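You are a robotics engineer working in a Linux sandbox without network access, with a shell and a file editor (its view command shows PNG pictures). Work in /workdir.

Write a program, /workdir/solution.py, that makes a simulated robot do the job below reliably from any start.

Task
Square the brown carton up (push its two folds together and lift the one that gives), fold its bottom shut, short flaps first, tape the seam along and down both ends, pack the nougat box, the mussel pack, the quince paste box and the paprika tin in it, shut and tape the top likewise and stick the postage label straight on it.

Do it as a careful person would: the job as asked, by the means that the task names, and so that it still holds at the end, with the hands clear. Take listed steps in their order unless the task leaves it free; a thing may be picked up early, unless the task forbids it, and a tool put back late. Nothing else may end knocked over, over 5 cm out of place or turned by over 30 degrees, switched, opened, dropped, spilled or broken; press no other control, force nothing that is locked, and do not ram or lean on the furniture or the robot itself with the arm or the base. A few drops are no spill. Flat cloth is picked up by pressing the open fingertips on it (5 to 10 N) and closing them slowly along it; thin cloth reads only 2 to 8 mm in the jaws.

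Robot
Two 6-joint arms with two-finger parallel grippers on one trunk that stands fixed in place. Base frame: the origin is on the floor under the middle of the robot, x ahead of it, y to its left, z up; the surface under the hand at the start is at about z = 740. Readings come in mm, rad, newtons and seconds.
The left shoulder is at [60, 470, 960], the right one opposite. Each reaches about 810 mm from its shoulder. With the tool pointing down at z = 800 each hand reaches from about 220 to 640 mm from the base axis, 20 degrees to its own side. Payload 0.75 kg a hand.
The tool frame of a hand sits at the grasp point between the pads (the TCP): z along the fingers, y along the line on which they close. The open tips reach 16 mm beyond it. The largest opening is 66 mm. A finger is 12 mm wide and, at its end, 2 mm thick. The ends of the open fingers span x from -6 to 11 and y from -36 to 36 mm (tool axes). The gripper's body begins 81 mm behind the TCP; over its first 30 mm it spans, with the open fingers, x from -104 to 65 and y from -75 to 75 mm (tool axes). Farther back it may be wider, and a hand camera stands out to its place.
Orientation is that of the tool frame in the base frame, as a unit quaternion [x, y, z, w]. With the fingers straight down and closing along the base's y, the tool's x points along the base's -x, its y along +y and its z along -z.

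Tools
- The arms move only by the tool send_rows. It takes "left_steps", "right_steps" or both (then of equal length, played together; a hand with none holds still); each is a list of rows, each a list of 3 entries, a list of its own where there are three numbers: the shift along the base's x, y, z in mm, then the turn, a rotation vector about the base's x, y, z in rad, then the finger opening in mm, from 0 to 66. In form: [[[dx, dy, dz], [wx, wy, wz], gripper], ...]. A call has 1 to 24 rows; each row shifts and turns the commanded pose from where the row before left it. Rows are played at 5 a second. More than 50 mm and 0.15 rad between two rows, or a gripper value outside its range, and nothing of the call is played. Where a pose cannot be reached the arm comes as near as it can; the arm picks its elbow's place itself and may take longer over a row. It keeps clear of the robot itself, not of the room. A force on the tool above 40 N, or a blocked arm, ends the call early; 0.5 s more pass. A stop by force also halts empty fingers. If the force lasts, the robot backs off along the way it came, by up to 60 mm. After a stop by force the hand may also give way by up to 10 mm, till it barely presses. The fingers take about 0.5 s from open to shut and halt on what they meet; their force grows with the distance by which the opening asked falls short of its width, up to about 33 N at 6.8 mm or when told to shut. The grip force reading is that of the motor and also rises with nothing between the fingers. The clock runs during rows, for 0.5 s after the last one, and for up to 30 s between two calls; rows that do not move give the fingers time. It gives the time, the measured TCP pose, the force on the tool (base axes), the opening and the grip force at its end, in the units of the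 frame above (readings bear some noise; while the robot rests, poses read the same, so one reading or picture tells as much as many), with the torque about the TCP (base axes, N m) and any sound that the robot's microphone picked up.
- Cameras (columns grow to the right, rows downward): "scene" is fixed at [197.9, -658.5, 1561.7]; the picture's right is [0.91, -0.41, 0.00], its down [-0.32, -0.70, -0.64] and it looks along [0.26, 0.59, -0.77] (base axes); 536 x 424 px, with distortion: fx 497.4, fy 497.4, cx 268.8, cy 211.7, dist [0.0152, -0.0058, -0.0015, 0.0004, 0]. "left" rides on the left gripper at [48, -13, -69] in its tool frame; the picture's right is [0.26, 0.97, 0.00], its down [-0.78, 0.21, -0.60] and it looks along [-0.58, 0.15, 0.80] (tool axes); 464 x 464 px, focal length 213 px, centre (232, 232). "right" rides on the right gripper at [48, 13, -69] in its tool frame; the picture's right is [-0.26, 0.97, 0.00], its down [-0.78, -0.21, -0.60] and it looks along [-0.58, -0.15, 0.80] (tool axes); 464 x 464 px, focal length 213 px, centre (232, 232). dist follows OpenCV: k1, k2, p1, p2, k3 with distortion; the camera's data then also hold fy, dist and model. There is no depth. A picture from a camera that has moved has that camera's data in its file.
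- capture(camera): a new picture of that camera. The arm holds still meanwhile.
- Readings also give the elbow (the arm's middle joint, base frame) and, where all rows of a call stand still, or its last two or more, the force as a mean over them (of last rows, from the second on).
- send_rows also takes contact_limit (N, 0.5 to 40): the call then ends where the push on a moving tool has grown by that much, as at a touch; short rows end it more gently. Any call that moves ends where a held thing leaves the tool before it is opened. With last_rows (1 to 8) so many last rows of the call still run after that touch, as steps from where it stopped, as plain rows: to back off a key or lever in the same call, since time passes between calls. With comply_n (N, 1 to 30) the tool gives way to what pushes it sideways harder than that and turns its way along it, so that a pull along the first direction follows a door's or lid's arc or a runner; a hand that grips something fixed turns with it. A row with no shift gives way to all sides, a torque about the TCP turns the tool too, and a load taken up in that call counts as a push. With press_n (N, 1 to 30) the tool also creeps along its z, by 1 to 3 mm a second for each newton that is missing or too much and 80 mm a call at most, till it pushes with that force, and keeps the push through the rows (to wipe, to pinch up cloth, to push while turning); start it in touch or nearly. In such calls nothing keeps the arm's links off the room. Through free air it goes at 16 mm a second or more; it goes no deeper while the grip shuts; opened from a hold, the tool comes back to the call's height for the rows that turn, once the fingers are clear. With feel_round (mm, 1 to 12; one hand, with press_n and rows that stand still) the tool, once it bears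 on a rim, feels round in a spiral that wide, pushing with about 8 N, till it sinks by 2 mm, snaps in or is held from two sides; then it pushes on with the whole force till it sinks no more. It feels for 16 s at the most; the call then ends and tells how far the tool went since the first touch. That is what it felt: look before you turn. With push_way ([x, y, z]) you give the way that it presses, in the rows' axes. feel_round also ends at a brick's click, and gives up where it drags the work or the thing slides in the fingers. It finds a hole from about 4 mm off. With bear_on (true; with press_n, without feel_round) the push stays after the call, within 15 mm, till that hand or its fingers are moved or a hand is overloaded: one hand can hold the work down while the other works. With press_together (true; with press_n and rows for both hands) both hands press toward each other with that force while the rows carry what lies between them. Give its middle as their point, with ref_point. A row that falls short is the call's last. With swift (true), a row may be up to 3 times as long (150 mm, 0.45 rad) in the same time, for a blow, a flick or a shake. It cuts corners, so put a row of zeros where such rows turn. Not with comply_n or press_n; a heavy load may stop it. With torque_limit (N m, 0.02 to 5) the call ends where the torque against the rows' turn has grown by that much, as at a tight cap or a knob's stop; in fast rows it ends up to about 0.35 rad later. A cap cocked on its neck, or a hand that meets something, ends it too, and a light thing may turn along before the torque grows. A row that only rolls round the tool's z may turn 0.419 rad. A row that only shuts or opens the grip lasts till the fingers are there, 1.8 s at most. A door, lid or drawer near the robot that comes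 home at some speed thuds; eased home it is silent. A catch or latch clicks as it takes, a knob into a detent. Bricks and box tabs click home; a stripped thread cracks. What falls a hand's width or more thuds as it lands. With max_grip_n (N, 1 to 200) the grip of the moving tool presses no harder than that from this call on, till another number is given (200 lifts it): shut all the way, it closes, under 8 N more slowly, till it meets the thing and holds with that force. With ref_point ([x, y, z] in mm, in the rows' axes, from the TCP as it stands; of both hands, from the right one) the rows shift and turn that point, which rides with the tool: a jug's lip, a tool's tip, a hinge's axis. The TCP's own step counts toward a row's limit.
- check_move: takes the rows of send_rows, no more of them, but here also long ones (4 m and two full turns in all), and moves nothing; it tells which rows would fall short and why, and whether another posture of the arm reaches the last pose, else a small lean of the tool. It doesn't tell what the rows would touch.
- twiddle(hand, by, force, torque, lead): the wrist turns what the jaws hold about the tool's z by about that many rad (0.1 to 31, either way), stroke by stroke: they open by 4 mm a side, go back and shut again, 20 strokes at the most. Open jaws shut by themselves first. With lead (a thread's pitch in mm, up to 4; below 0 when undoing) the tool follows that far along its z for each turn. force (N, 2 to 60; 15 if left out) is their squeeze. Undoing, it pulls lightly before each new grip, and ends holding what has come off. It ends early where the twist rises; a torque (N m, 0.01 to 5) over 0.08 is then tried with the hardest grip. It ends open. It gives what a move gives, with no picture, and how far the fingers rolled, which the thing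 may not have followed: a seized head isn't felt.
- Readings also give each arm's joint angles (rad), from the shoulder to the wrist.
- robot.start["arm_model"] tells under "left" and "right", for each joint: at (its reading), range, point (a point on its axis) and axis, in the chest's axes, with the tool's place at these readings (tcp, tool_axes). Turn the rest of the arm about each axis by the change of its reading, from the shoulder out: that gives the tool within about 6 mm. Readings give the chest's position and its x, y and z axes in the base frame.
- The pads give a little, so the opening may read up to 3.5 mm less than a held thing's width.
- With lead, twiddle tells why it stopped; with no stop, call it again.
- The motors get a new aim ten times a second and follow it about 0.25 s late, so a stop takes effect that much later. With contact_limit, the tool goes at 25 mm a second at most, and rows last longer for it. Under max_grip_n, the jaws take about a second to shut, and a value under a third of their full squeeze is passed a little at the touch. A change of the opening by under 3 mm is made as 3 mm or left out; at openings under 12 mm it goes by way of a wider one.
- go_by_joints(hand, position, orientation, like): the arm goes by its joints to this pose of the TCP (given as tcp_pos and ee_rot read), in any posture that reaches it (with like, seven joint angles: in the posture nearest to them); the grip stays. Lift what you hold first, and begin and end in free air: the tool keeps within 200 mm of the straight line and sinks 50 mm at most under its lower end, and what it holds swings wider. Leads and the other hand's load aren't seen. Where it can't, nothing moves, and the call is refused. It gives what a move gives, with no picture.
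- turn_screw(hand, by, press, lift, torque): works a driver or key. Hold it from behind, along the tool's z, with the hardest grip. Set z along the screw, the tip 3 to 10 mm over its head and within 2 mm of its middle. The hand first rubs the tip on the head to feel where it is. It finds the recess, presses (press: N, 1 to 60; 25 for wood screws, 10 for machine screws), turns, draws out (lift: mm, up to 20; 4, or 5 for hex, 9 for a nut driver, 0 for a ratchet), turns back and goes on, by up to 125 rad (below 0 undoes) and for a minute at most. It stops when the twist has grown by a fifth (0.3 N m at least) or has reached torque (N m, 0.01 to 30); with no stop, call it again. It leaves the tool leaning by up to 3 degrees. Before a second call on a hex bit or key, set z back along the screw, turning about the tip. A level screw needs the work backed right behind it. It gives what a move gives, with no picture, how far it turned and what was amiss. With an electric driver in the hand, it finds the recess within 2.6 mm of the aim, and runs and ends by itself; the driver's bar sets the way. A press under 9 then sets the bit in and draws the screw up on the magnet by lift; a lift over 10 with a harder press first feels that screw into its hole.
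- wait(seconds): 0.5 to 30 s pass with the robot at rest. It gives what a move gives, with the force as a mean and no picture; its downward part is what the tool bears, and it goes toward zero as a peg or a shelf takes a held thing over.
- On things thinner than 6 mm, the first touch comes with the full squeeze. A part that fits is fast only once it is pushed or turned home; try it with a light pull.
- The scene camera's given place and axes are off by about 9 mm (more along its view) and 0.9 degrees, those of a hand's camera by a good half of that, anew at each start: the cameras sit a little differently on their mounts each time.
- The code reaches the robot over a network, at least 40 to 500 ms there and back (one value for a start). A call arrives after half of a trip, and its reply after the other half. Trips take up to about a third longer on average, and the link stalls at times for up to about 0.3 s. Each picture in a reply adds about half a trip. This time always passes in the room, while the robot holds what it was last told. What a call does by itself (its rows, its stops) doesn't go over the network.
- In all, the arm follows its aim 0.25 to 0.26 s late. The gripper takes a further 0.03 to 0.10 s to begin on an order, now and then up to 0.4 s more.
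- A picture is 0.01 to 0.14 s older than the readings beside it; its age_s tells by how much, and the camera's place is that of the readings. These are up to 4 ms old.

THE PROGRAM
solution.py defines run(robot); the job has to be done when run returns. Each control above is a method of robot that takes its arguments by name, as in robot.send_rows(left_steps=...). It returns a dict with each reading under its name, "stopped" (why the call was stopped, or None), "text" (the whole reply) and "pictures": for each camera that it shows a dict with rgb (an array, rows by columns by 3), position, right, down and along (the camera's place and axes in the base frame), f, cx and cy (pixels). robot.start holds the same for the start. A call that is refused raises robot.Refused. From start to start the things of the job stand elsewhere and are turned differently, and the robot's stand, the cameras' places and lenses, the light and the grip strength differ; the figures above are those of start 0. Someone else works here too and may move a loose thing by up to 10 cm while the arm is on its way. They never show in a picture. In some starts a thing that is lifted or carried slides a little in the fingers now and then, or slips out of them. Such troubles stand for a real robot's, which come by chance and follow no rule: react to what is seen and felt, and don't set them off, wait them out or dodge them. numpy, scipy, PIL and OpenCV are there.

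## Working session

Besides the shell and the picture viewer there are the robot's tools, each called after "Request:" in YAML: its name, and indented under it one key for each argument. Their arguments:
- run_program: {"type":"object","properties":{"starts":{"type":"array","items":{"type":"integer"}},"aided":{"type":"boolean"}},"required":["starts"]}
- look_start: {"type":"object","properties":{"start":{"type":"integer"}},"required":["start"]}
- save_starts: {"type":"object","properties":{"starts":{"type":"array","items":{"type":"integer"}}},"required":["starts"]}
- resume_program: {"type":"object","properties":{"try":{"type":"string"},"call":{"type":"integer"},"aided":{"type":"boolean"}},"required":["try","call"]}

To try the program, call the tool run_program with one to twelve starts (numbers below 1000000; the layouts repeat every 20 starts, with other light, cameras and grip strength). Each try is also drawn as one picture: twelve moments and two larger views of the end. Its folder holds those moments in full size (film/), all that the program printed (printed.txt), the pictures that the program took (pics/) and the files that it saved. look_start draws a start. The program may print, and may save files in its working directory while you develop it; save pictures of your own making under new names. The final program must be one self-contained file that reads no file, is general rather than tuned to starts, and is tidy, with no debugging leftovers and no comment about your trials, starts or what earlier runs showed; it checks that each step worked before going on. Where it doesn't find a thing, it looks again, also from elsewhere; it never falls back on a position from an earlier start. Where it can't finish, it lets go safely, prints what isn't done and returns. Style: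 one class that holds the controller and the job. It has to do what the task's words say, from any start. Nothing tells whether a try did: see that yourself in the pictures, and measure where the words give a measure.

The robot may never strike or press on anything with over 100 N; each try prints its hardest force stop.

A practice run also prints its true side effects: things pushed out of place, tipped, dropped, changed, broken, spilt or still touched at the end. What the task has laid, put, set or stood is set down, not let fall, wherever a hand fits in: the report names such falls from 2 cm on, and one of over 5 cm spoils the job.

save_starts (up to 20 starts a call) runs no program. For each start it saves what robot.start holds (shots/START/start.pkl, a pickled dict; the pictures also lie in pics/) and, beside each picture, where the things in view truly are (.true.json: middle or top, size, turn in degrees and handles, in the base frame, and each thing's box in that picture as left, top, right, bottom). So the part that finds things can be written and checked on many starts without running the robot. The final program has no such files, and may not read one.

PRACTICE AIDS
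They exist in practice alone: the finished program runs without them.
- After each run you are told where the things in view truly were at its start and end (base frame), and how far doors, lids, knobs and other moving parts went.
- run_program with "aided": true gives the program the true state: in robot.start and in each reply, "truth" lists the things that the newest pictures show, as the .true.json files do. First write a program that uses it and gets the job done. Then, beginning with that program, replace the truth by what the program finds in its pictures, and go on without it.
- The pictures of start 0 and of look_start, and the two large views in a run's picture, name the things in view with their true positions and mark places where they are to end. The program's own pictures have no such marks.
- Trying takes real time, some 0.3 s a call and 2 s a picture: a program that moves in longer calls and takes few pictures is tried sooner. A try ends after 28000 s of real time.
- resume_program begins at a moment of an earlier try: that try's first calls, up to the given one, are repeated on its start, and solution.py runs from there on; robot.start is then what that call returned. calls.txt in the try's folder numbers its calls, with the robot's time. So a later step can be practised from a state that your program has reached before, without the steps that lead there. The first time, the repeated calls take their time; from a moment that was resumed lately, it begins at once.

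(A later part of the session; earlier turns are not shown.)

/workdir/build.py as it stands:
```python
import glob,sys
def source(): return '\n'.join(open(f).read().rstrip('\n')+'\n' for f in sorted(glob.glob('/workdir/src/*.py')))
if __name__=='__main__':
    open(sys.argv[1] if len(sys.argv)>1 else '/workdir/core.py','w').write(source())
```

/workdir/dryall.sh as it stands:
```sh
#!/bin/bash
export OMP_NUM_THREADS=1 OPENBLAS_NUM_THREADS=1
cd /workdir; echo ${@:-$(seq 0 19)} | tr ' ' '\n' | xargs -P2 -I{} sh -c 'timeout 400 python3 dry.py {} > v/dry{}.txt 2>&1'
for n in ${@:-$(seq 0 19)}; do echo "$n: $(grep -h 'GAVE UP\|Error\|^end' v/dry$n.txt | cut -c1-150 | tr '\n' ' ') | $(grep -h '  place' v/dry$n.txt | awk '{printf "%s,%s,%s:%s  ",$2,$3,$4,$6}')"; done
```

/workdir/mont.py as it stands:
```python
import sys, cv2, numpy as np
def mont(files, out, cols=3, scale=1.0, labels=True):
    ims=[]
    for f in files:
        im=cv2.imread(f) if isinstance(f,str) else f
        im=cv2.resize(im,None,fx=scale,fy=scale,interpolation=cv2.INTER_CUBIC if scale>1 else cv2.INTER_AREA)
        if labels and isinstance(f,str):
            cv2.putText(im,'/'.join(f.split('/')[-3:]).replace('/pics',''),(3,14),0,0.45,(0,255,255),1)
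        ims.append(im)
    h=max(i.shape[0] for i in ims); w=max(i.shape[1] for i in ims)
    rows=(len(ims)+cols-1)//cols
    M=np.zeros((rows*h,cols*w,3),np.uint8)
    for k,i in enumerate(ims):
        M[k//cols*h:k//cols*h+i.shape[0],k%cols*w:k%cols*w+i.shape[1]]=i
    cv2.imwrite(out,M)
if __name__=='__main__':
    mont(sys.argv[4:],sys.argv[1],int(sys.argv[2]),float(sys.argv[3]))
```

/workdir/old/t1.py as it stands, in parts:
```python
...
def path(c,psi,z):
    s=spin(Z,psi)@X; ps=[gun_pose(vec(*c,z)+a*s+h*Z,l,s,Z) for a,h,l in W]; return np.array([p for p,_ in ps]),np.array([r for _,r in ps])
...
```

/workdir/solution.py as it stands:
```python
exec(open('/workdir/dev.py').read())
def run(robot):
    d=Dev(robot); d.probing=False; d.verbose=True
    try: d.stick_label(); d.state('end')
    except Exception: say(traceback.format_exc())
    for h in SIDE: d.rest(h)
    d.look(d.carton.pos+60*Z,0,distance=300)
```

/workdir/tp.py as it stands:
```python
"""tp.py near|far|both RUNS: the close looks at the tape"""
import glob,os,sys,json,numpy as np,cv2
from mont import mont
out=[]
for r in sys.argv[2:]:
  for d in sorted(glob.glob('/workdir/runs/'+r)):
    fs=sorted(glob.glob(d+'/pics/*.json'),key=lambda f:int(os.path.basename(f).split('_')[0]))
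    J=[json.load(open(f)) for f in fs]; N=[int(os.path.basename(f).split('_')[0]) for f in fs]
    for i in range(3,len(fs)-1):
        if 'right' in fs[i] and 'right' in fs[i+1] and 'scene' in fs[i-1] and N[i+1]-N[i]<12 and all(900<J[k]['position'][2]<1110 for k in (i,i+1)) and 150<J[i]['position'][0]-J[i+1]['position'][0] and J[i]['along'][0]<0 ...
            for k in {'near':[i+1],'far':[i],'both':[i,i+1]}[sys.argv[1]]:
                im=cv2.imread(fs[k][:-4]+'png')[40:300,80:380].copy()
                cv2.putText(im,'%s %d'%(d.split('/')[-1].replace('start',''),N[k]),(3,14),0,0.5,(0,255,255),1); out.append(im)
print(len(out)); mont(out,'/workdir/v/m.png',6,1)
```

Request:
resume_program:
  try: "123_start202"
  call: 282
  aided: true

```text
start 202: the program ran to its end; ended at 743 s after 99 calls; force stops 0; side effects: none; picture: runs/133_start202/film.png
truly, at the start (base frame, mm): brown carton middle [450.0, -105.0, 742.0], turned -74.0 degrees; nougat box middle [337.0, 97.0, 759.0], turned -7.0 degrees; brown carton inside top [410.0, -117.0, 816.0], turned -74.0 degrees; mussel pack middle [335.0, 184.0, 762.0], turned -12.0 degrees; quince paste box middle [474.0, 263.0, 766.0], turned -13.0 degrees; paprika tin middle [456.0, 145.0, 781.0], turned -3.0 degrees; postage label middle [353.0, 297.0, 823.0], turned -9.0 degrees; label feeder middle [357.0, 323.0, 785.0], turned -9.0 degrees; brown carton left bottom flap middle [363.0, -96.0, 748.0], turned to 0.0 degrees (shut 90.0, open 0.0); brown carton front bottom flap middle [369.0, -128.0, 742.0], turned to 0.0 degrees (shut 90.0, open 0.0); parcel board middle [391.0, 215.0, 744.0], turned -9.0 degrees; brown carton left wall middle [441.0, -74.0, 748.0], turned to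 2.0 degrees (shut 90.0, open 0.0); brown carton back bottom flap middle [409.0, -268.0, 751.0], turned to 0.0 degrees (shut 90.0, open 0.0); brown carton left top flap middle [519.0, -51.0, 748.0], turned to 0.0 degrees (shut 90.0, open 0.0); brown carton back wall middle [490.0, -244.0, 751.0], turned to 178.0 degrees (shut 90.0, open 0.0); brown carton front top flap middle [532.0, -81.0, 742.0], turned to 0.0 degrees (shut 90.0, open 0.0)
truly, at the end (base frame, mm): brown carton middle [347.0, -208.0, 861.0], turned -10.0 degrees; nougat box middle [337.0, 97.0, 759.0], turned -7.0 degrees; brown carton inside top [361.0, -135.0, 904.0], turned -10.0 degrees; mussel pack middle [335.0, 183.0, 762.0], turned -12.0 degrees; quince paste box middle [474.0, 263.0, 766.0], turned -13.0 degrees; paprika tin middle [456.0, 144.0, 781.0], turned -3.0 degrees; postage label middle [368.0, -113.0, 911.0], turned -101.0 degrees; brown carton front bottom flap middle [354.0, -172.0, 909.0], turned to 90.3 degrees (shut 90.0, open 0.0); brown carton back bottom flap middle [374.0, -100.0, 910.0], turned to 90.2 degrees (shut 90.0, open 0.0); brown carton left bottom flap middle [295.0, -125.0, 906.0], turned to 90.0 degrees (shut 90.0, open 0.0); brown carton back wall middle [380.0, -63.0, 861.0], turned to 92.7 degrees (shut 90.0, open 0.0); brown carton left wall middle [259.0, -116.0, 861.0], turned to 87.3 degrees (shut 90.0, open 0.0); brown carton right bottom flap middle [433.0, -147.0, 906.0], turned to 90.0 degrees (shut 90.0, open 0.0); brown carton right wall middle [469.0, -155.0, 861.0], turned to 87.3 degrees (shut 90.0, open 0.0); brown carton left top flap middle [259.0, -116.0, 780.0], turned to 0.0 degrees (shut 90.0, open 0.0); brown carton front top flap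 middle [347.0, -208.0, 776.0], turned to 0.1 degrees (shut 90.0, open 0.0)
truly, parts that move: brown carton left bottom flap turns from 90 (shut) to 0 (open) degrees: 0 at the start, 0 to 91 on the way, 90 at the end; brown carton front bottom flap turns from 90 (shut) to 0 (open) degrees: 0 at the start, 0 to 90.4 on the way, 90.3 at the end; brown carton left wall turns from 90 (shut) to 0 (open) degrees: 2 at the start, 2 to 87.4 on the way, 87.3 at the end; brown carton back bottom flap turns from 90 (shut) to 0 (open) degrees: 0 at the start, -1.4 to 90.3 on the way, 90.2 at the end; brown carton left top flap turns from 90 (shut) to 0 (open) degrees: 0 at the start, 0 to 0 on the way, 0 at the end; brown carton back wall turns from 90 (shut) to 0 (open) degrees: 178 at the start, 92.6 to 178 on the way, 92.7 at the end; brown carton front top flap turns from 90 (shut) to 0 (open) degrees: 0 at the start, -2.3 to 1.5 on the way, 0.1 at the end; brown carton right bottom flap turns from 90 (shut) to 0 (open) degrees: 88.6 at the start, 88.6 to 90.8 on the way, 90 at the end
```

```bash
cd /workdir && grep -v "^    \[" runs/133*/log.txt | cut -c1-170 | tail -30; ls runs/133*/pics/*.png | sort -t/ -k4 -n | tail -3; python3 - <<'EOF'
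import glob,os
from mont import mont
n=lambda f:int(os.path.basename(f).split('_')[0])
mont(sorted(glob.glob('/workdir/runs/133*/pics/*.png'),key=n)[-3:],'/workdir/v/m.png',3,1)
EOF
```

```text
loaded /workdir/runs/123_start202/ck_589.30.pkl
  place 390 -84 9 strain 4.5 now 366 -168 -19 strain 5.9 (4 s)
CK lay_label  call 283 t 595
   [286] spot label moved 1.9 e 0.73 c 0.14 351 296 826 81 err -1 0 0 0.1 tilt 0
   [290] fit 0.35 c 368 -170 864 yaw -19.7 up 0 -100 0 th 90 fl 90 90 90 90 | 0 0 0 0 (lrs, 1 s)
         true    c 369 -167 864 yaw -19.7 up -0 -100 -0 th 87 fl 90 90 90 90 | 2 -0 -0 0  err -2 -3 0 0.0
   [307] fit 0.36 c 356 -142 864 yaw -10.6 up 0 -100 0 th 90 fl 90 90 90 90 | 0 0 0 0 (lrs, 1 s)
         true    c 360 -141 864 yaw -10.6 up -0 -100 0 th 87 fl 90 90 90 90 | 2 -0 1 0  err -3 -1 0 0.0
   [312] spot label moved 32.5 e 0.76 c 0.55 364 -118 915 -11 err -1 -1 -0 -0.1 tilt 0
CK dab  call 313 t 650
   [368] fit 0.35 c 357 -139 864 yaw -10.8 up 0 -100 0 th 90 fl 90 90 90 90 | 0 0 0 0 (lrs, 0 s)
         true    c 360 -137 864 yaw -10.7 up -0 -100 -0 th 87 fl 90 90 90 90 | 0 -0 2 0  err -3 -2 0 -0.1
   [373] spot label moved 3.4 e 0.77 c 0.58 364 -115 915 -12 err -1 -1 1 -0.5 tilt 0
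     end true c 360 -137 864 yaw -10.7 up -0 -100 -0 th 87 fl 90 90 90 90 | 0 -0 2 0
runs/133_start202/pics/424_left.png
runs/133_start202/pics/426_right.png
runs/133_start202/pics/427_scene.png
```

View /workdir/v/m.png

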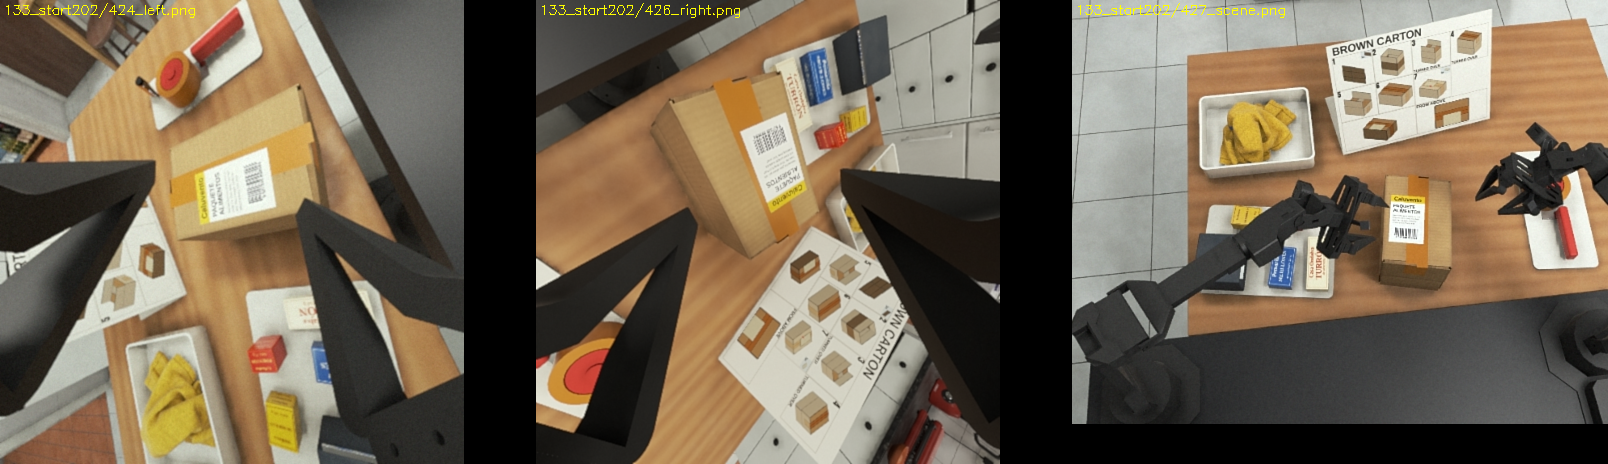

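```bash
cd /workdir && grep "^    \[" runs/133*/log.txt | cut -c1-170 | head -18; for r in runs/114_start16[57] runs/114_start17[0456]; do echo $r; awk '/CK lay_label/{f=1} f&&/true /{print} /CK dab/{f=0}' $r/log.txt | cut -c1-70; done
```

```text
    [287] approach:1516 l 295 217 833 e 0 -1 0 F 2 -5 3 gap 26.1 
    [291] grasp:1546 l 313 243 832 e 1 -1 -0 F 4 -12 -7 gap 26.1 
    [292] grasp:1550 l 314 244 839 e 1 0 6 F -0 -5 4 gap 1.8 
    [293] grasp:1558 l 310 229 846 e 0 -1 4 F -2 9 -2 gap 0.0 
    [294] grasp:1559 l 308 215 961 e 0 0 -1 F -0 2 -7 gap 0.0 
    [299] lay_label:2528 l 333 -94 935 e 0 -2 11 F 3 -6 9 gap 0.0 
    [300] let_go:1562 l 332 -93 931 e 0 -1 7 F 0 -1 8 gap 11.4 
    [301] lay_label:2530 l 308 -69 931 e 1 -1 5 F 6 -12 -2 gap 11.7 
    [302] lay_label:2531 l 285 -47 983 e -1 0 -1 F 4 -12 -3 gap 12.0 
    [317] dab:2549 r 362 -121 942 e -1 -0 -2 F 1 0 4 gap 0.0 
    [318] dab:2550 r 362 -120 932 e -1 1 0 F 2 4 17 gap 0.0 
    [319] dab:2551 r 363 -121 941 e -0 -0 -3 F 0 1 -7 gap 0.0 
    [320] dab:2549 r 358 -150 941 e 1 -1 -3 F 9 9 0 gap 0.0 
    [321] dab:2550 r 358 -150 932 e 0 -1 0 F 3 2 16 gap 0.0 
    [322] dab:2551 r 359 -151 941 e 2 -3 -3 F 1 1 -7 gap 0.0 
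    [323] dab:2549 r 369 -95 941 e 0 -1 -2 F -8 -10 -2 gap 0.0 
    [324] dab:2550 r 368 -93 932 e -0 0 1 F 5 5 18 gap 0.0 
    [325] dab:2551 r 368 -94 940 e -1 -1 -4 F 1 -0 -8 gap 0.0 
runs/114_start165
         true    c 339 -182 788 yaw 175.8 up 0 100 0 th 89 fl 90 90 90
         true    c 339 -182 788 yaw 176.1 up 0 100 -0 th 89 fl 90 90 9
runs/114_start167
         true    c 364 -135 788 yaw -174.7 up -0 100 0 th 88 fl 90 90 
         true    c 366 -134 788 yaw -174.2 up 0 100 -0 th 88 fl 90 90 
runs/114_start170
         true    c 413 -241 788 yaw 168.9 up 0 100 -0 th 89 fl 90 90 9
         true    c 413 -241 788 yaw 168.9 up 0 100 -0 th 89 fl 90 90 9
         true    c 412 -242 788 yaw 169.0 up 0 100 0 th 89 fl 90 90 90
runs/114_start174
         true    c 361 -121 791 yaw -179.4 up 0 100 0 th 89 fl 90 90 9
         true    c 362 -120 791 yaw -178.9 up 0 100 0 th 89 fl 90 90 9
runs/114_start175
         true    c 420 -108 792 yaw 153.3 up 0 100 0 th 89 fl 90 90 90
         true    c 421 -106 792 yaw 153.1 up -0 100 0 th 89 fl 90 90 9
runs/114_start176
         true    c 369 -225 789 yaw 166.6 up -0 100 -0 th 88 fl 90 90 
         true    c 369 -225 789 yaw 166.6 up -0 100 -0 th 88 fl 90 90 
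         true    c 370 -227 789 yaw 166.6 up 0 100 -0 th 88 fl 90 90 9
```

```bash
cd /workdir && python3 build.py solution.py && python3 -m pyflakes solution.py 2>&1 | head; cp solution.py old/solution_134.py; (nohup ./dryall.sh > v/dryall.txt 2>&1 &)
```

```text
python3.13: No module named pyflakes
```

Request:
run_program:
  starts: [221,224,226,228,229,230,232,233]

```text
start 221: the program ran to its end; ended at 1565 s after 776 calls; force stops 0; side effects: none; picture: runs/134_start221/film.png
truly, at the start (base frame, mm): brown carton middle [490.0, -156.0, 742.0], turned -72.0 degrees; nougat box middle [343.0, 158.0, 759.0], turned -87.0 degrees; brown carton inside top [450.0, -168.0, 816.0], turned -72.0 degrees; mussel pack middle [428.0, 174.0, 762.0], turned -92.0 degrees; quince paste box middle [530.0, 51.0, 766.0], turned -93.0 degrees; paprika tin middle [410.0, 49.0, 781.0], turned -83.0 degrees; postage label middle [543.0, 176.0, 823.0], turned -89.0 degrees; brown carton left bottom flap middle [403.0, -149.0, 748.0], turned to 0.0 degrees (shut 90.0, open 0.0); parcel board middle [469.0, 125.0, 744.0], turned -89.0 degrees; brown carton front bottom flap middle [409.0, -181.0, 742.0], turned to 0.0 degrees (shut 90.0, open 0.0); brown carton left wall middle [480.0, -125.0, 748.0], turned to 2.0 degrees (shut 90.0, open 0.0); label feeder middle [569.0, 176.0, 785.0], turned -89.0 degrees; brown carton back bottom flap middle [452.0, -319.0, 751.0], turned to 0.0 degrees (shut 90.0, open 0.0); brown carton left top flap middle [557.0, -100.0, 748.0], turned to 0.0 degrees (shut 90.0, open 0.0); brown carton back wall middle [534.0, -294.0, 751.0], turned to 178.0 degrees (shut 90.0, open 0.0); brown carton front top flap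 middle [571.0, -130.0, 742.0], turned to 0.0 degrees (shut 90.0, open 0.0)
truly, at the end (base frame, mm): brown carton middle [354.0, -221.0, 790.0], turned 160.0 degrees; postage label middle [388.0, -120.0, 840.0], turned -108.0 degrees; red tape gun middle [468.0, -548.0, 777.0], turned 7.0 degrees; tape gun board middle [468.0, -556.0, 744.0], turned -82.0 degrees; brown carton front top flap middle [367.0, -186.0, 838.0], turned to 90.3 degrees (shut 90.0, open 0.0); brown carton left top flap middle [443.0, -175.0, 834.0], turned to 89.9 degrees (shut 90.0, open 0.0); brown carton right top flap middle [313.0, -125.0, 834.0], turned to 89.9 degrees (shut 90.0, open 0.0)
truly, parts that move: brown carton left bottom flap turns from 90 (shut) to 0 (open) degrees: 0 at the start, 0 to 151.8 on the way, 89.7 at the end; brown carton front bottom flap turns from 90 (shut) to 0 (open) degrees: 0 at the start, -0.4 to 90.4 on the way, 90 at the end; brown carton left wall turns from 90 (shut) to 0 (open) degrees: 2 at the start, 2 to 135 on the way, 88.7 at the end; brown carton back bottom flap turns from 90 (shut) to 0 (open) degrees: 0 at the start, -1.5 to 90 on the way, 90 at the end; brown carton left top flap turns from 90 (shut) to 0 (open) degrees: 0 at the start, 0 to 142.6 on the way, 89.9 at the end; brown carton back wall turns from 90 (shut) to 0 (open) degrees: 178 at the start, 45 to 178 on the way, 91.3 at the end; brown carton front top flap turns from 90 (shut) to 0 (open) degrees: 0 at the start, -93.4 to 90.5 on the way, 90.3 at the end; brown carton back top flap turns from 90 (shut) to 0 (open) degrees: -0 at the start, -85.9 to 90.1 on the way, 90.1 at the end

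start 224: the program ran to its end; ended at 1328 s after 733 calls; force stops 0; side effects: none; picture: runs/134_start224/film.png
truly, at the start (base frame, mm): brown carton middle [343.0, -103.0, 742.0], turned -78.0 degrees; nougat box middle [286.0, 214.0, 759.0], turned -87.0 degrees; brown carton inside top [302.0, -112.0, 816.0], turned -78.0 degrees; mussel pack middle [371.0, 230.0, 762.0], turned -92.0 degrees; quince paste box middle [472.0, 106.0, 766.0], turned -93.0 degrees; paprika tin middle [352.0, 104.0, 781.0], turned -83.0 degrees; postage label middle [486.0, 231.0, 823.0], turned -89.0 degrees; brown carton left wall middle [336.0, -71.0, 748.0], turned to 2.0 degrees (shut 90.0, open 0.0); label feeder middle [512.0, 231.0, 785.0], turned -89.0 degrees; parcel board middle [411.0, 180.0, 744.0], turned -89.0 degrees; brown carton left bottom flap middle [257.0, -89.0, 748.0], turned to 0.0 degrees (shut 90.0, open 0.0); brown carton front bottom flap middle [260.0, -121.0, 742.0], turned to 0.0 degrees (shut 90.0, open 0.0); brown carton left top flap middle [416.0, -54.0, 748.0], turned to 0.0 degrees (shut 90.0, open 0.0); brown carton front top flap middle [426.0, -85.0, 742.0], turned to 0.0 degrees (shut 90.0, open 0.0); brown carton back wall middle [374.0, -245.0, 751.0], turned to 178.0 degrees (shut 90.0, open 0.0); brown carton back bottom flap middle [291.0, -263.0, 751.0], turned to 0.0 degrees (shut 90.0, open 0.0)
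truly, at the end (base frame, mm): brown carton middle [360.0, -204.0, 790.0], turned 159.0 degrees; postage label middle [398.0, -98.0, 840.0], turned -108.0 degrees; red tape gun middle [425.0, -478.0, 777.0], turned 2.0 degrees; tape gun board middle [419.0, -492.0, 744.0], turned -89.0 degrees; brown carton front top flap middle [373.0, -169.0, 838.0], turned to 90.4 degrees (shut 90.0, open 0.0)
truly, parts that move: brown carton left wall turns from 90 (shut) to 0 (open) degrees: 2 at the start, 2 to 135 on the way, 88.7 at the end; brown carton left bottom flap turns from 90 (shut) to 0 (open) degrees: 0 at the start, 0 to 154.3 on the way, 89.8 at the end; brown carton front bottom flap turns from 90 (shut) to 0 (open) degrees: 0 at the start, 0 to 90.5 on the way, 90 at the end; brown carton left top flap turns from 90 (shut) to 0 (open) degrees: 0 at the start, -0.9 to 142.4 on the way, 90.8 at the end; brown carton front top flap turns from 90 (shut) to 0 (open) degrees: 0 at the start, -92.4 to 90.5 on the way, 90.4 at the end; brown carton back wall turns from 90 (shut) to 0 (open) degrees: 178 at the start, 45 to 178 on the way, 91.3 at the end; brown carton back bottom flap turns from 90 (shut) to 0 (open) degrees: 0 at the start, -5.4 to 90.4 on the way, 90.1 at the end; brown carton back top flap turns from 90 (shut) to 0 (open) degrees: 0 at the start, -86.4 to 90.5 on the way, 90.4 at the end

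start 226: the program ran to its end; ended at 1565 s after 845 calls; force stops 0; side effects: none; picture: runs/134_start226/film.png
truly, at the start (base frame, mm): brown carton middle [431.0, -128.0, 742.0], turned -90.0 degrees; nougat box middle [572.0, 200.0, 759.0], turned 87.0 degrees; brown carton inside top [388.0, -128.0, 816.0], turned -90.0 degrees; mussel pack middle [486.0, 193.0, 762.0], turned 82.0 degrees; quince paste box middle [398.0, 326.0, 766.0], turned 81.0 degrees; paprika tin middle [518.0, 315.0, 781.0], turned 91.0 degrees; postage label middle [372.0, 203.0, 823.0], turned 85.0 degrees; brown carton left bottom flap middle [349.0, -95.0, 748.0], turned to 0.0 degrees (shut 90.0, open 0.0); brown carton front bottom flap middle [345.0, -128.0, 742.0], turned to 0.0 degrees (shut 90.0, open 0.0); brown carton left wall middle [431.0, -95.0, 748.0], turned to 2.0 degrees (shut 90.0, open 0.0); label feeder middle [346.0, 206.0, 785.0], turned 85.0 degrees; brown carton left top flap middle [512.0, -95.0, 748.0], turned to 0.0 degrees (shut 90.0, open 0.0); brown carton back bottom flap middle [346.0, -273.0, 751.0], turned to 0.0 degrees (shut 90.0, open 0.0); brown carton front top flap middle [516.0, -128.0, 742.0], turned to 0.0 degrees (shut 90.0, open 0.0); brown carton back wall middle [431.0, -273.0, 751.0], turned to 178.0 degrees (shut 90.0, open 0.0); brown carton back top flap middle [516.0, -273.0, 751.0], turned to 0.0 degrees (shut 90.0, open 0.0)
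truly, at the end (base frame, mm): brown carton middle [383.0, -205.0, 790.0], turned -175.0 degrees; postage label middle [372.0, -95.0, 840.0], turned 92.0 degrees; red tape gun middle [464.0, -476.0, 777.0], turned 1.0 degrees; tape gun board middle [460.0, -490.0, 744.0], turned -90.0 degrees; label feeder middle [346.0, 206.0, 785.0], turned 85.0 degrees; brown carton front top flap middle [380.0, -169.0, 838.0], turned to 90.2 degrees (shut 90.0, open 0.0); brown carton right top flap middle [305.0, -136.0, 834.0], turned to 89.9 degrees (shut 90.0, open 0.0); parcel board middle [451.0, 246.0, 744.0], turned 85.0 degrees
truly, parts that move: brown carton left bottom flap turns from 90 (shut) to 0 (open) degrees: 0 at the start, 0 to 151 on the way, 89.7 at the end; brown carton front bottom flap turns from 90 (shut) to 0 (open) degrees: 0 at the start, -0.1 to 90.4 on the way, 90 at the end; brown carton left wall turns from 90 (shut) to 0 (open) degrees: 2 at the start, 2 to 135 on the way, 88 at the end; brown carton left top flap turns from 90 (shut) to 0 (open) degrees: 0 at the start, -0.3 to 142.7 on the way, 89.9 at the end; brown carton back bottom flap turns from 90 (shut) to 0 (open) degrees: 0 at the start, -6.1 to 90.2 on the way, 90 at the end; brown carton front top flap turns from 90 (shut) to 0 (open) degrees: 0 at the start, -93.6 to 90.4 on the way, 90.2 at the end; brown carton back wall turns from 90 (shut) to 0 (open) degrees: 178 at the start, 45 to 178 on the way, 92 at the end; brown carton back top flap turns from 90 (shut) to 0 (open) degrees: 0 at the start, -87.4 to 90.6 on the way, 90.2 at the end
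pack_next: the fingers did not get round the mussel pack
pack_next: no hand can take the paprika tin
pack_next: stopped in row 5 (left hand): the held thing left the tool; the commanded pose is now the measured one
seal: the carton is not as it should be

start 228: the program ran to its end; ended at 1474 s after 805 calls; force stops 0; side effects: none; picture: runs/134_start228/film.png
truly, at the start (base frame, mm): nougat box middle [348.0, 215.0, 759.0], turned -91.0 degrees; brown carton inside top [429.0, -106.0, 816.0], turned -113.0 degrees; mussel pack middle [434.0, 226.0, 762.0], turned -96.0 degrees; quince paste box middle [528.0, 96.0, 766.0], turned -97.0 degrees; paprika tin middle [408.0, 102.0, 781.0], turned -87.0 degrees; postage label middle [549.0, 220.0, 823.0], turned -93.0 degrees; brown carton front bottom flap middle [390.0, -90.0, 742.0], turned to 0.0 degrees (shut 90.0, open 0.0); brown carton left bottom flap middle [406.0, -61.0, 748.0], turned to 0.0 degrees (shut 90.0, open 0.0); brown carton back bottom flap middle [334.0, -223.0, 751.0], turned to 0.0 degrees (shut 90.0, open 0.0); brown carton left wall middle [481.0, -92.0, 748.0], turned to 2.0 degrees (shut 90.0, open 0.0); brown carton back wall middle [412.0, -256.0, 751.0], turned to 178.0 degrees (shut 90.0, open 0.0); brown carton left top flap middle [556.0, -124.0, 748.0], turned to 0.0 degrees (shut 90.0, open 0.0); brown carton front top flap middle [547.0, -155.0, 742.0], turned to 0.0 degrees (shut 90.0, open 0.0); brown carton back top flap middle [490.0, -289.0, 751.0], turned to 0.0 degrees (shut 90.0, open 0.0); parcel board middle [471.0, 174.0, 744.0], turned -93.0 degrees; label feeder middle [575.0, 219.0, 785.0], turned -93.0 degrees
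truly, at the end (base frame, mm): brown carton middle [362.0, -209.0, 790.0], turned 159.0 degrees; postage label middle [399.0, -107.0, 840.0], turned -109.0 degrees; red tape gun middle [455.0, -527.0, 777.0], turned 11.0 degrees; tape gun board middle [456.0, -536.0, 744.0], turned -77.0 degrees; brown carton front top flap middle [375.0, -175.0, 838.0], turned to 90.3 degrees (shut 90.0, open 0.0)
truly, parts that move: brown carton front bottom flap turns from 90 (shut) to 0 (open) degrees: 0 at the start, -0.1 to 90.4 on the way, 90 at the end; brown carton left bottom flap turns from 90 (shut) to 0 (open) degrees: 0 at the start, 0 to 152.6 on the way, 89.8 at the end; brown carton back bottom flap turns from 90 (shut) to 0 (open) degrees: 0 at the start, -1.7 to 90.5 on the way, 90.1 at the end; brown carton left wall turns from 90 (shut) to 0 (open) degrees: 2 at the start, 2 to 135 on the way, 89.1 at the end; brown carton back wall turns from 90 (shut) to 0 (open) degrees: 178 at the start, 45 to 178 on the way, 90.9 at the end; brown carton left top flap turns from 90 (shut) to 0 (open) degrees: 0 at the start, 0 to 142.4 on the way, 89.9 at the end; brown carton front top flap turns from 90 (shut) to 0 (open) degrees: 0 at the start, -87.6 to 90.4 on the way, 90.3 at the end; brown carton back top flap turns from 90 (shut) to 0 (open) degrees: 0 at the start, -83.4 to 90 on the way, 90 at the end
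pack_next: stopped in row 4 (right hand): the held thing left the tool; the commanded pose is now the measured one

start 229: the program ran to its end; ended at 1620 s after 791 calls; force stops 0; side effects: none; picture: runs/134_start229/film.png
truly, at the start (base frame, mm): brown carton middle [369.0, -137.0, 742.0], turned -67.0 degrees; nougat box middle [425.0, 100.0, 759.0], turned -11.0 degrees; brown carton inside top [331.0, -154.0, 816.0], turned -67.0 degrees; mussel pack middle [430.0, 186.0, 762.0], turned -16.0 degrees; quince paste box middle [575.0, 254.0, 766.0], turned -17.0 degrees; paprika tin middle [547.0, 138.0, 781.0], turned -7.0 degrees; postage label middle [456.0, 298.0, 823.0], turned -13.0 degrees; parcel board middle [488.0, 213.0, 744.0], turned -13.0 degrees; label feeder middle [462.0, 323.0, 785.0], turned -13.0 degrees; brown carton left wall middle [357.0, -107.0, 748.0], turned to 2.0 degrees (shut 90.0, open 0.0); brown carton left bottom flap middle [282.0, -139.0, 748.0], turned to 0.0 degrees (shut 90.0, open 0.0); brown carton left top flap middle [431.0, -75.0, 748.0], turned to 0.0 degrees (shut 90.0, open 0.0); brown carton front bottom flap middle [291.0, -171.0, 742.0], turned to 0.0 degrees (shut 90.0, open 0.0); brown carton front top flap middle [448.0, -104.0, 742.0], turned to 0.0 degrees (shut 90.0, open 0.0); brown carton back wall middle [426.0, -270.0, 751.0], turned to 178.0 degrees (shut 90.0, open 0.0); brown carton back bottom flap middle [348.0, -304.0, 751.0], turned to 0.0 degrees (shut 90.0, open 0.0)
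truly, at the end (base frame, mm): brown carton middle [358.0, -217.0, 790.0], turned 159.0 degrees; postage label middle [397.0, -114.0, 840.0], turned -104.0 degrees; red tape gun middle [436.0, -509.0, 777.0], turned 0.0 degrees; tape gun board middle [434.0, -520.0, 744.0], turned -89.0 degrees; label feeder middle [458.0, 322.0, 785.0], turned -15.0 degrees; brown carton front top flap middle [371.0, -182.0, 838.0], turned to 90.3 degrees (shut 90.0, open 0.0); brown carton left top flap middle [448.0, -172.0, 834.0], turned to 90.0 degrees (shut 90.0, open 0.0)
truly, parts that move: brown carton left wall turns from 90 (shut) to 0 (open) degrees: 2 at the start, 2 to 135 on the way, 88.9 at the end; brown carton left bottom flap turns from 90 (shut) to 0 (open) degrees: 0 at the start, 0 to 150.5 on the way, 89.7 at the end; brown carton left top flap turns from 90 (shut) to 0 (open) degrees: 0 at the start, -1.2 to 142.5 on the way, 90 at the end; brown carton front bottom flap turns from 90 (shut) to 0 (open) degrees: 0 at the start, 0 to 90.4 on the way, 90 at the end; brown carton front top flap turns from 90 (shut) to 0 (open) degrees: 0 at the start, -89.4 to 90.4 on the way, 90.3 at the end; brown carton back wall turns from 90 (shut) to 0 (open) degrees: 178 at the start, 45 to 178 on the way, 91.1 at the end; brown carton back bottom flap turns from 90 (shut) to 0 (open) degrees: 0 at the start, -1.5 to 90.3 on the way, 90 at the end; brown carton back top flap turns from 90 (shut) to 0 (open) degrees: 0 at the start, -89.5 to 90.3 on the way, 90.1 at the end
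pack_next: the fingers did not get round the quince paste box

start 230: the program ran to its end; ended at 1574 s after 858 calls; force stops 0; side effects: none; picture: runs/134_start230/film.png
truly, at the start (base frame, mm): brown carton middle [330.0, -305.0, 742.0], turned -73.0 degrees; nougat box middle [332.0, -79.0, 759.0], turned -7.0 degrees; brown carton inside top [290.0, -317.0, 816.0], turned -73.0 degrees; mussel pack middle [330.0, 7.0, 762.0], turned -12.0 degrees; quince paste box middle [470.0, 86.0, 766.0], turned -13.0 degrees; paprika tin middle [451.0, -32.0, 781.0], turned -3.0 degrees; postage label middle [348.0, 121.0, 823.0], turned -9.0 degrees; parcel board middle [386.0, 39.0, 744.0], turned -9.0 degrees; label feeder middle [353.0, 147.0, 785.0], turned -9.0 degrees; brown carton left wall middle [320.0, -273.0, 748.0], turned to 2.0 degrees (shut 90.0, open 0.0); brown carton left top flap middle [398.0, -249.0, 748.0], turned to 0.0 degrees (shut 90.0, open 0.0); brown carton left bottom flap middle [243.0, -297.0, 748.0], turned to 0.0 degrees (shut 90.0, open 0.0); brown carton front top flap middle [411.0, -279.0, 742.0], turned to 0.0 degrees (shut 90.0, open 0.0); brown carton front bottom flap middle [249.0, -330.0, 742.0], turned to 0.0 degrees (shut 90.0, open 0.0); brown carton back wall middle [373.0, -443.0, 751.0], turned to 178.0 degrees (shut 90.0, open 0.0); brown carton back top flap middle [454.0, -418.0, 751.0], turned to 0.0 degrees (shut 90.0, open 0.0)
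truly, at the end (base frame, mm): brown carton middle [342.0, -317.0, 790.0], turned 158.0 degrees; postage label middle [383.0, -220.0, 840.0], turned -112.0 degrees; brown carton front top flap middle [356.0, -283.0, 838.0], turned to 90.4 degrees (shut 90.0, open 0.0); red tape gun middle [397.0, -648.0, 777.0], turned 5.0 degrees; tape gun board middle [388.0, -661.0, 744.0], turned -84.0 degrees; brown carton left top flap middle [433.0, -275.0, 833.0], turned to 91.5 degrees (shut 90.0, open 0.0); brown carton right top flap middle [304.0, -221.0, 833.0], turned to 91.9 degrees (shut 90.0, open 0.0); brown carton back top flap middle [381.0, -213.0, 838.0], turned to 90.4 degrees (shut 90.0, open 0.0); brown carton left wall middle [467.0, -289.0, 790.0], turned to 88.7 degrees (shut 90.0, open 0.0); brown carton right wall middle [270.0, -207.0, 790.0], turned to 88.7 degrees (shut 90.0, open 0.0); brown carton back wall middle [396.0, -179.0, 790.0], turned to 91.3 degrees (shut 90.0, open 0.0)
truly, parts that move: brown carton left wall turns from 90 (shut) to 0 (open) degrees: 2 at the start, 2 to 135 on the way, 88.7 at the end; brown carton left top flap turns from 90 (shut) to 0 (open) degrees: 0 at the start, -0.3 to 142.6 on the way, 91.5 at the end; brown carton left bottom flap turns from 90 (shut) to 0 (open) degrees: 0 at the start, 0 to 151.4 on the way, 89.7 at the end; brown carton front top flap turns from 90 (shut) to 0 (open) degrees: 0 at the start, -90 to 90.6 on the way, 90.4 at the end; brown carton front bottom flap turns from 90 (shut) to 0 (open) degrees: 0 at the start, -0.8 to 90.4 on the way, 90 at the end; brown carton back wall turns from 90 (shut) to 0 (open) degrees: 178 at the start, 45 to 178 on the way, 91.3 at the end; brown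 carton back top flap turns from 90 (shut) to 0 (open) degrees: 0 at the start, -83.1 to 90.5 on the way, 90.4 at the end; brown carton back bottom flap turns from 90 (shut) to 0 (open) degrees: 0 at the start, -1.5 to 90.2 on the way, 90 at the end
pack_next: stopped in row 4 (right hand): the held thing left the tool; the commanded pose is now the measured one

start 232: the program ran to its end; ended at 1572 s after 802 calls; force stops 0; side effects: none; picture: runs/134_start232/film.png
truly, at the start (base frame, mm): brown carton middle [464.0, -160.0, 742.0], turned -56.0 degrees; nougat box middle [624.0, 145.0, 759.0], turned 90.0 degrees; brown carton inside top [430.0, -184.0, 816.0], turned -56.0 degrees; mussel pack middle [539.0, 133.0, 762.0], turned 85.0 degrees; quince paste box middle [443.0, 261.0, 766.0], turned 84.0 degrees; paprika tin middle [563.0, 257.0, 781.0], turned 94.0 degrees; postage label middle [424.0, 137.0, 823.0], turned 88.0 degrees; brown carton left bottom flap middle [379.0, -179.0, 748.0], turned to 0.0 degrees (shut 90.0, open 0.0); brown carton front bottom flap middle [394.0, -208.0, 742.0], turned to 0.0 degrees (shut 90.0, open 0.0); brown carton left wall middle [446.0, -133.0, 748.0], turned to 2.0 degrees (shut 90.0, open 0.0); brown carton back bottom flap middle [476.0, -328.0, 751.0], turned to 0.0 degrees (shut 90.0, open 0.0); brown carton left top flap middle [513.0, -88.0, 748.0], turned to 0.0 degrees (shut 90.0, open 0.0); brown carton back wall middle [546.0, -280.0, 751.0], turned to 178.0 degrees (shut 90.0, open 0.0); brown carton front top flap middle [535.0, -112.0, 742.0], turned to 0.0 degrees (shut 90.0, open 0.0); brown carton back top flap middle [616.0, -232.0, 751.0], turned to 0.0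 degrees (shut 90.0, open 0.0); label feeder middle [398.0, 138.0, 785.0], turned 88.0 degrees
truly, at the end (base frame, mm): brown carton middle [424.0, -170.0, 790.0], turned -178.0 degrees; postage label middle [416.0, -61.0, 840.0], turned 92.0 degrees; red tape gun middle [507.0, -578.0, 777.0], turned 11.0 degrees; tape gun board middle [511.0, -588.0, 744.0], turned -78.0 degrees
truly, parts that move: brown carton left bottom flap turns from 90 (shut) to 0 (open) degrees: 0 at the start, 0 to 153.3 on the way, 89.7 at the end; brown carton front bottom flap turns from 90 (shut) to 0 (open) degrees: 0 at the start, 0 to 90.5 on the way, 90 at the end; brown carton left wall turns from 90 (shut) to 0 (open) degrees: 2 at the start, 2 to 135 on the way, 89 at the end; brown carton back bottom flap turns from 90 (shut) to 0 (open) degrees: 0 at the start, -1.5 to 90.3 on the way, 90 at the end; brown carton left top flap turns from 90 (shut) to 0 (open) degrees: 0 at the start, 0 to 142.6 on the way, 90.9 at the end; brown carton back wall turns from 90 (shut) to 0 (open) degrees: 178 at the start, 45 to 178 on the way, 91 at the end; brown carton front top flap turns from 90 (shut) to 0 (open) degrees: 0 at the start, -94.7 to 90.7 on the way, 90.4 at the end; brown carton back top flap turns from 90 (shut) to 0 (open) degrees: 0 at the start, -89.3 to 90.4 on the way, 90.4 at the end
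pack_next: the fingers did not get round the nougat box

start 233: the program ran to its end; ended at 1554 s after 711 calls; force stops 0; side effects: none; picture: runs/134_start233/film.png
truly, at the start (base frame, mm): nougat box middle [290.0, 135.0, 759.0], turned -86.0 degrees; brown carton inside top [402.0, -175.0, 816.0], turned -121.0 degrees; mussel pack middle [374.0, 154.0, 762.0], turned -91.0 degrees; quince paste box middle [479.0, 33.0, 766.0], turned -92.0 degrees; paprika tin middle [360.0, 28.0, 781.0], turned -82.0 degrees; postage label middle [489.0, 158.0, 823.0], turned -88.0 degrees; brown carton left bottom flap middle [386.0, -127.0, 748.0], turned to 0.0 degrees (shut 90.0, open 0.0); parcel board middle [416.0, 105.0, 744.0], turned -88.0 degrees; brown carton front bottom flap middle [365.0, -153.0, 742.0], turned to 0.0 degrees (shut 90.0, open 0.0); brown carton back bottom flap middle [290.0, -277.0, 751.0], turned to 0.0 degrees (shut 90.0, open 0.0); brown carton left wall middle [455.0, -169.0, 748.0], turned to 2.0 degrees (shut 90.0, open 0.0); brown carton back wall middle [363.0, -321.0, 751.0], turned to 178.0 degrees (shut 90.0, open 0.0); label feeder middle [515.0, 159.0, 785.0], turned -88.0 degrees; brown carton left top flap middle [525.0, -211.0, 748.0], turned to 0.0 degrees (shut 90.0, open 0.0); brown carton front top flap middle [511.0, -241.0, 742.0], turned to 0.0 degrees (shut 90.0, open 0.0); brown carton back top flap middle [436.0, -365.0, 751.0], turned to 0.0 degrees (shut 90.0, open 0.0)
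truly, at the end (base frame, mm): brown carton middle [348.0, -231.0, 790.0], turned 157.0 degrees; postage label middle [388.0, -130.0, 840.0], turned -109.0 degrees; red tape gun middle [434.0, -543.0, 777.0], turned -9.0 degrees; tape gun board middle [431.0, -553.0, 744.0], turned -99.0 degrees; brown carton front top flap middle [362.0, -197.0, 838.0], turned to 90.4 degrees (shut 90.0, open 0.0); brown carton left top flap middle [440.0, -190.0, 834.0], turned to 90.7 degrees (shut 90.0, open 0.0); brown carton right top flap middle [311.0, -135.0, 834.0], turned to 90.7 degrees (shut 90.0, open 0.0)
truly, parts that move: brown carton left bottom flap turns from 90 (shut) to 0 (open) degrees: 0 at the start, 0 to 153.7 on the way, 89.7 at the end; brown carton front bottom flap turns from 90 (shut) to 0 (open) degrees: 0 at the start, -0.1 to 90.5 on the way, 90 at the end; brown carton back bottom flap turns from 90 (shut) to 0 (open) degrees: 0 at the start, -1.5 to 90.3 on the way, 90 at the end; brown carton left wall turns from 90 (shut) to 0 (open) degrees: 2 at the start, 2 to 135 on the way, 89 at the end; brown carton back wall turns from 90 (shut) to 0 (open) degrees: 178 at the start, 45 to 178 on the way, 91 at the end; brown carton left top flap turns from 90 (shut) to 0 (open) degrees: 0 at the start, 0 to 142.5 on the way, 90.7 at the end; brown carton front top flap turns from 90 (shut) to 0 (open) degrees: 0 at the start, -89.5 to 90.7 on the way, 90.4 at the end; brown carton back top flap turns from 90 (shut) to 0 (open) degrees: 0 at the start, -85.3 to 90.3 on the way, 90.1 at the end
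```

```bash
cd /workdir && cat v/dryall.txt | cut -c1-200; python3 tp.py both '134_*'
```

```text
0: end t 1217 calls 627 cpu 103  | 439,-285,-68:5.5  444,-226,-78:0.2  367,-188,-17:6.3  363,-202,-5:3.1  345,-170,-6:4.7  365,-363,-8:8.9  379,-195,-26:3.7  379,-186,-20:1.9  
1: end t 1130 calls 591 cpu 92  | 464,-243,-62:1.1  429,-228,-71:0.4  377,-186,-16:3.5  383,-201,3:1.7  386,-139,-19:4.6  397,-312,-20:8.0  376,-153,-20:2.1  362,-113,-17:1.6  
2: end t 1150 calls 598 cpu 98  | 453,-196,-77:2.0  421,-225,-83:0.2  359,-159,-16:3.1  396,-154,4:1.7  372,-72,-16:3.3  373,-290,-24:8.0  374,-147,-23:4.4  385,-80,-1:4.7  
3: end t 1195 calls 621 cpu 91  | 430,-228,-86:3.9  441,-202,-86:0.2  419,-175,-28:12.7  418,-174,2:1.8  408,-103,0:3.3  412,-276,2:7.8  417,-129,-21:4.0  416,-121,-14:1.6  
4: end t 1149 calls 603 cpu 94  | 454,-169,89:5.8  425,-142,89:0.8  353,-156,-13:4.9  396,-104,3:2.0  387,-57,-1:2.6  382,-294,-8:7.8  374,-150,-22:1.6  383,-97,-19:1.9  
5: end t 1242 calls 641 cpu 102  | 362,-292,-90:7.8  393,-250,-83:0.2  357,-190,-22:7.4  362,-206,8:5.1  382,-195,-14:5.9  388,-302,-35:10.1  380,-190,-15:9.3  386,-234,-10:8.7  
6: end t 1217 calls 634 cpu 87  | 501,-156,-82:1.1  417,-121,89:0.7  380,-174,-20:5.5  397,-170,2:1.7  384,-80,-19:2.9  381,-272,-3:7.8  376,-159,-22:6.8  368,-95,10:1.5  
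7: end t 1146 calls 596 cpu 98  | 379,-250,-82:4.0  423,-236,-82:0.2  369,-208,-12:3.9  401,-187,2:1.9  379,-182,-28:5.5  406,-303,-15:8.0  378,-161,-19:5.8  367,-142,13:4.4  
8: end t 1172 calls 609 cpu 84  | 451,-199,-71:1.9  412,-149,-76:0.8  383,-196,-15:4.4  409,-141,2:1.7  371,-97,-23:3.4  394,-281,-2:7.8  375,-147,-22:1.5  372,-82,-17:1.6  
9: end t 1165 calls 606 cpu 79  | 448,-193,-70:1.9  398,-185,-63:0.8  380,-187,-16:5.4  402,-143,5:1.7  377,-86,-19:2.9  375,-271,-2:7.8  379,-146,-22:1.7  391,-57,-10:2.3  
10: end t 1205 calls 625 cpu 89  | 354,-345,-88:11.4  414,-292,-83:2.4  364,-238,-22:9.0  371,-227,-5:4.9  349,-221,-7:7.1  396,-367,-25:21.0  373,-237,-26:11.1  373,-258,-2:6.7  
11: end t 1280 calls 665 cpu 101  | 416,-202,-82:17.6  434,-202,-84:0.2  417,-157,-27:15.5  407,-179,6:5.9  411,-132,-5:3.9  401,-295,-1:16.8  420,-151,-26:9.6  401,-126,1:4.9  
12: end t 1144 calls 602 cpu 77  | 503,-206,-67:1.0  421,-231,-61:0.8  415,-178,-27:11.7  403,-149,3:1.7  420,-51,1:2.9  401,-288,-5:7.8  414,-150,-24:9.5  419,-57,7:1.6  
13: end t 1132 calls 580 cpu 94  | 452,-249,-52:3.6  395,-186,-53:1.3  366,-175,-12:3.6  414,-163,2:1.7  380,-150,-14:4.6  369,-326,-23:9.2  377,-148,-21:2.6  378,-148,-20:1.9  
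14: end t 1201 calls 635 cpu 93  | 394,-161,90:4.0  411,-117,88:0.7  374,-183,-15:3.7  422,-107,-3:1.7  375,-118,-18:3.6  392,-274,-5:7.8  376,-143,-22:8.0  355,-124,8:2.8  
15: end t 1164 calls 617 cpu 87  | 414,-163,-89:3.1  401,-125,88:0.7  408,-179,-23:11.8  403,-124,-1:1.7  400,-64,-0:2.9  405,-257,-6:8.0  416,-146,-26:3.5  433,-93,-18:1.7  
16: GAVE UP no clear way for the right arm @ route:1170 < route:1169 < route:1169 < travel:1224 < begin:1242 < approach:1509 end t 1145 calls 578 cpu 127  | 436,-296,-56:9.9  439,-228,-68:0.7  380,-18
17: end t 1165 calls 606 cpu 91  | 496,-211,-69:2.4  443,-230,-77:0.2  377,-190,-14:3.8  407,-162,3:1.7  366,-94,-16:3.3  410,-299,-7:7.8  379,-133,-22:1.7  376,-89,-14:1.6  
18: end t 1175 calls 604 cpu 98  | 421,-298,-67:3.8  408,-248,-71:0.7  375,-183,-18:7.4  365,-203,6:2.8  384,-162,1:4.6  392,-350,-26:8.3  374,-197,-22:6.9  334,-160,-0:5.4  
19: end t 1173 calls 610 cpu 89  | 404,-310,-82:5.7  401,-251,-77:0.3  363,-202,-15:4.0  391,-202,2:1.8  339,-196,-9:5.9  347,-341,-6:8.6  380,-207,-17:9.3  339,-202,8:3.8  
32
```

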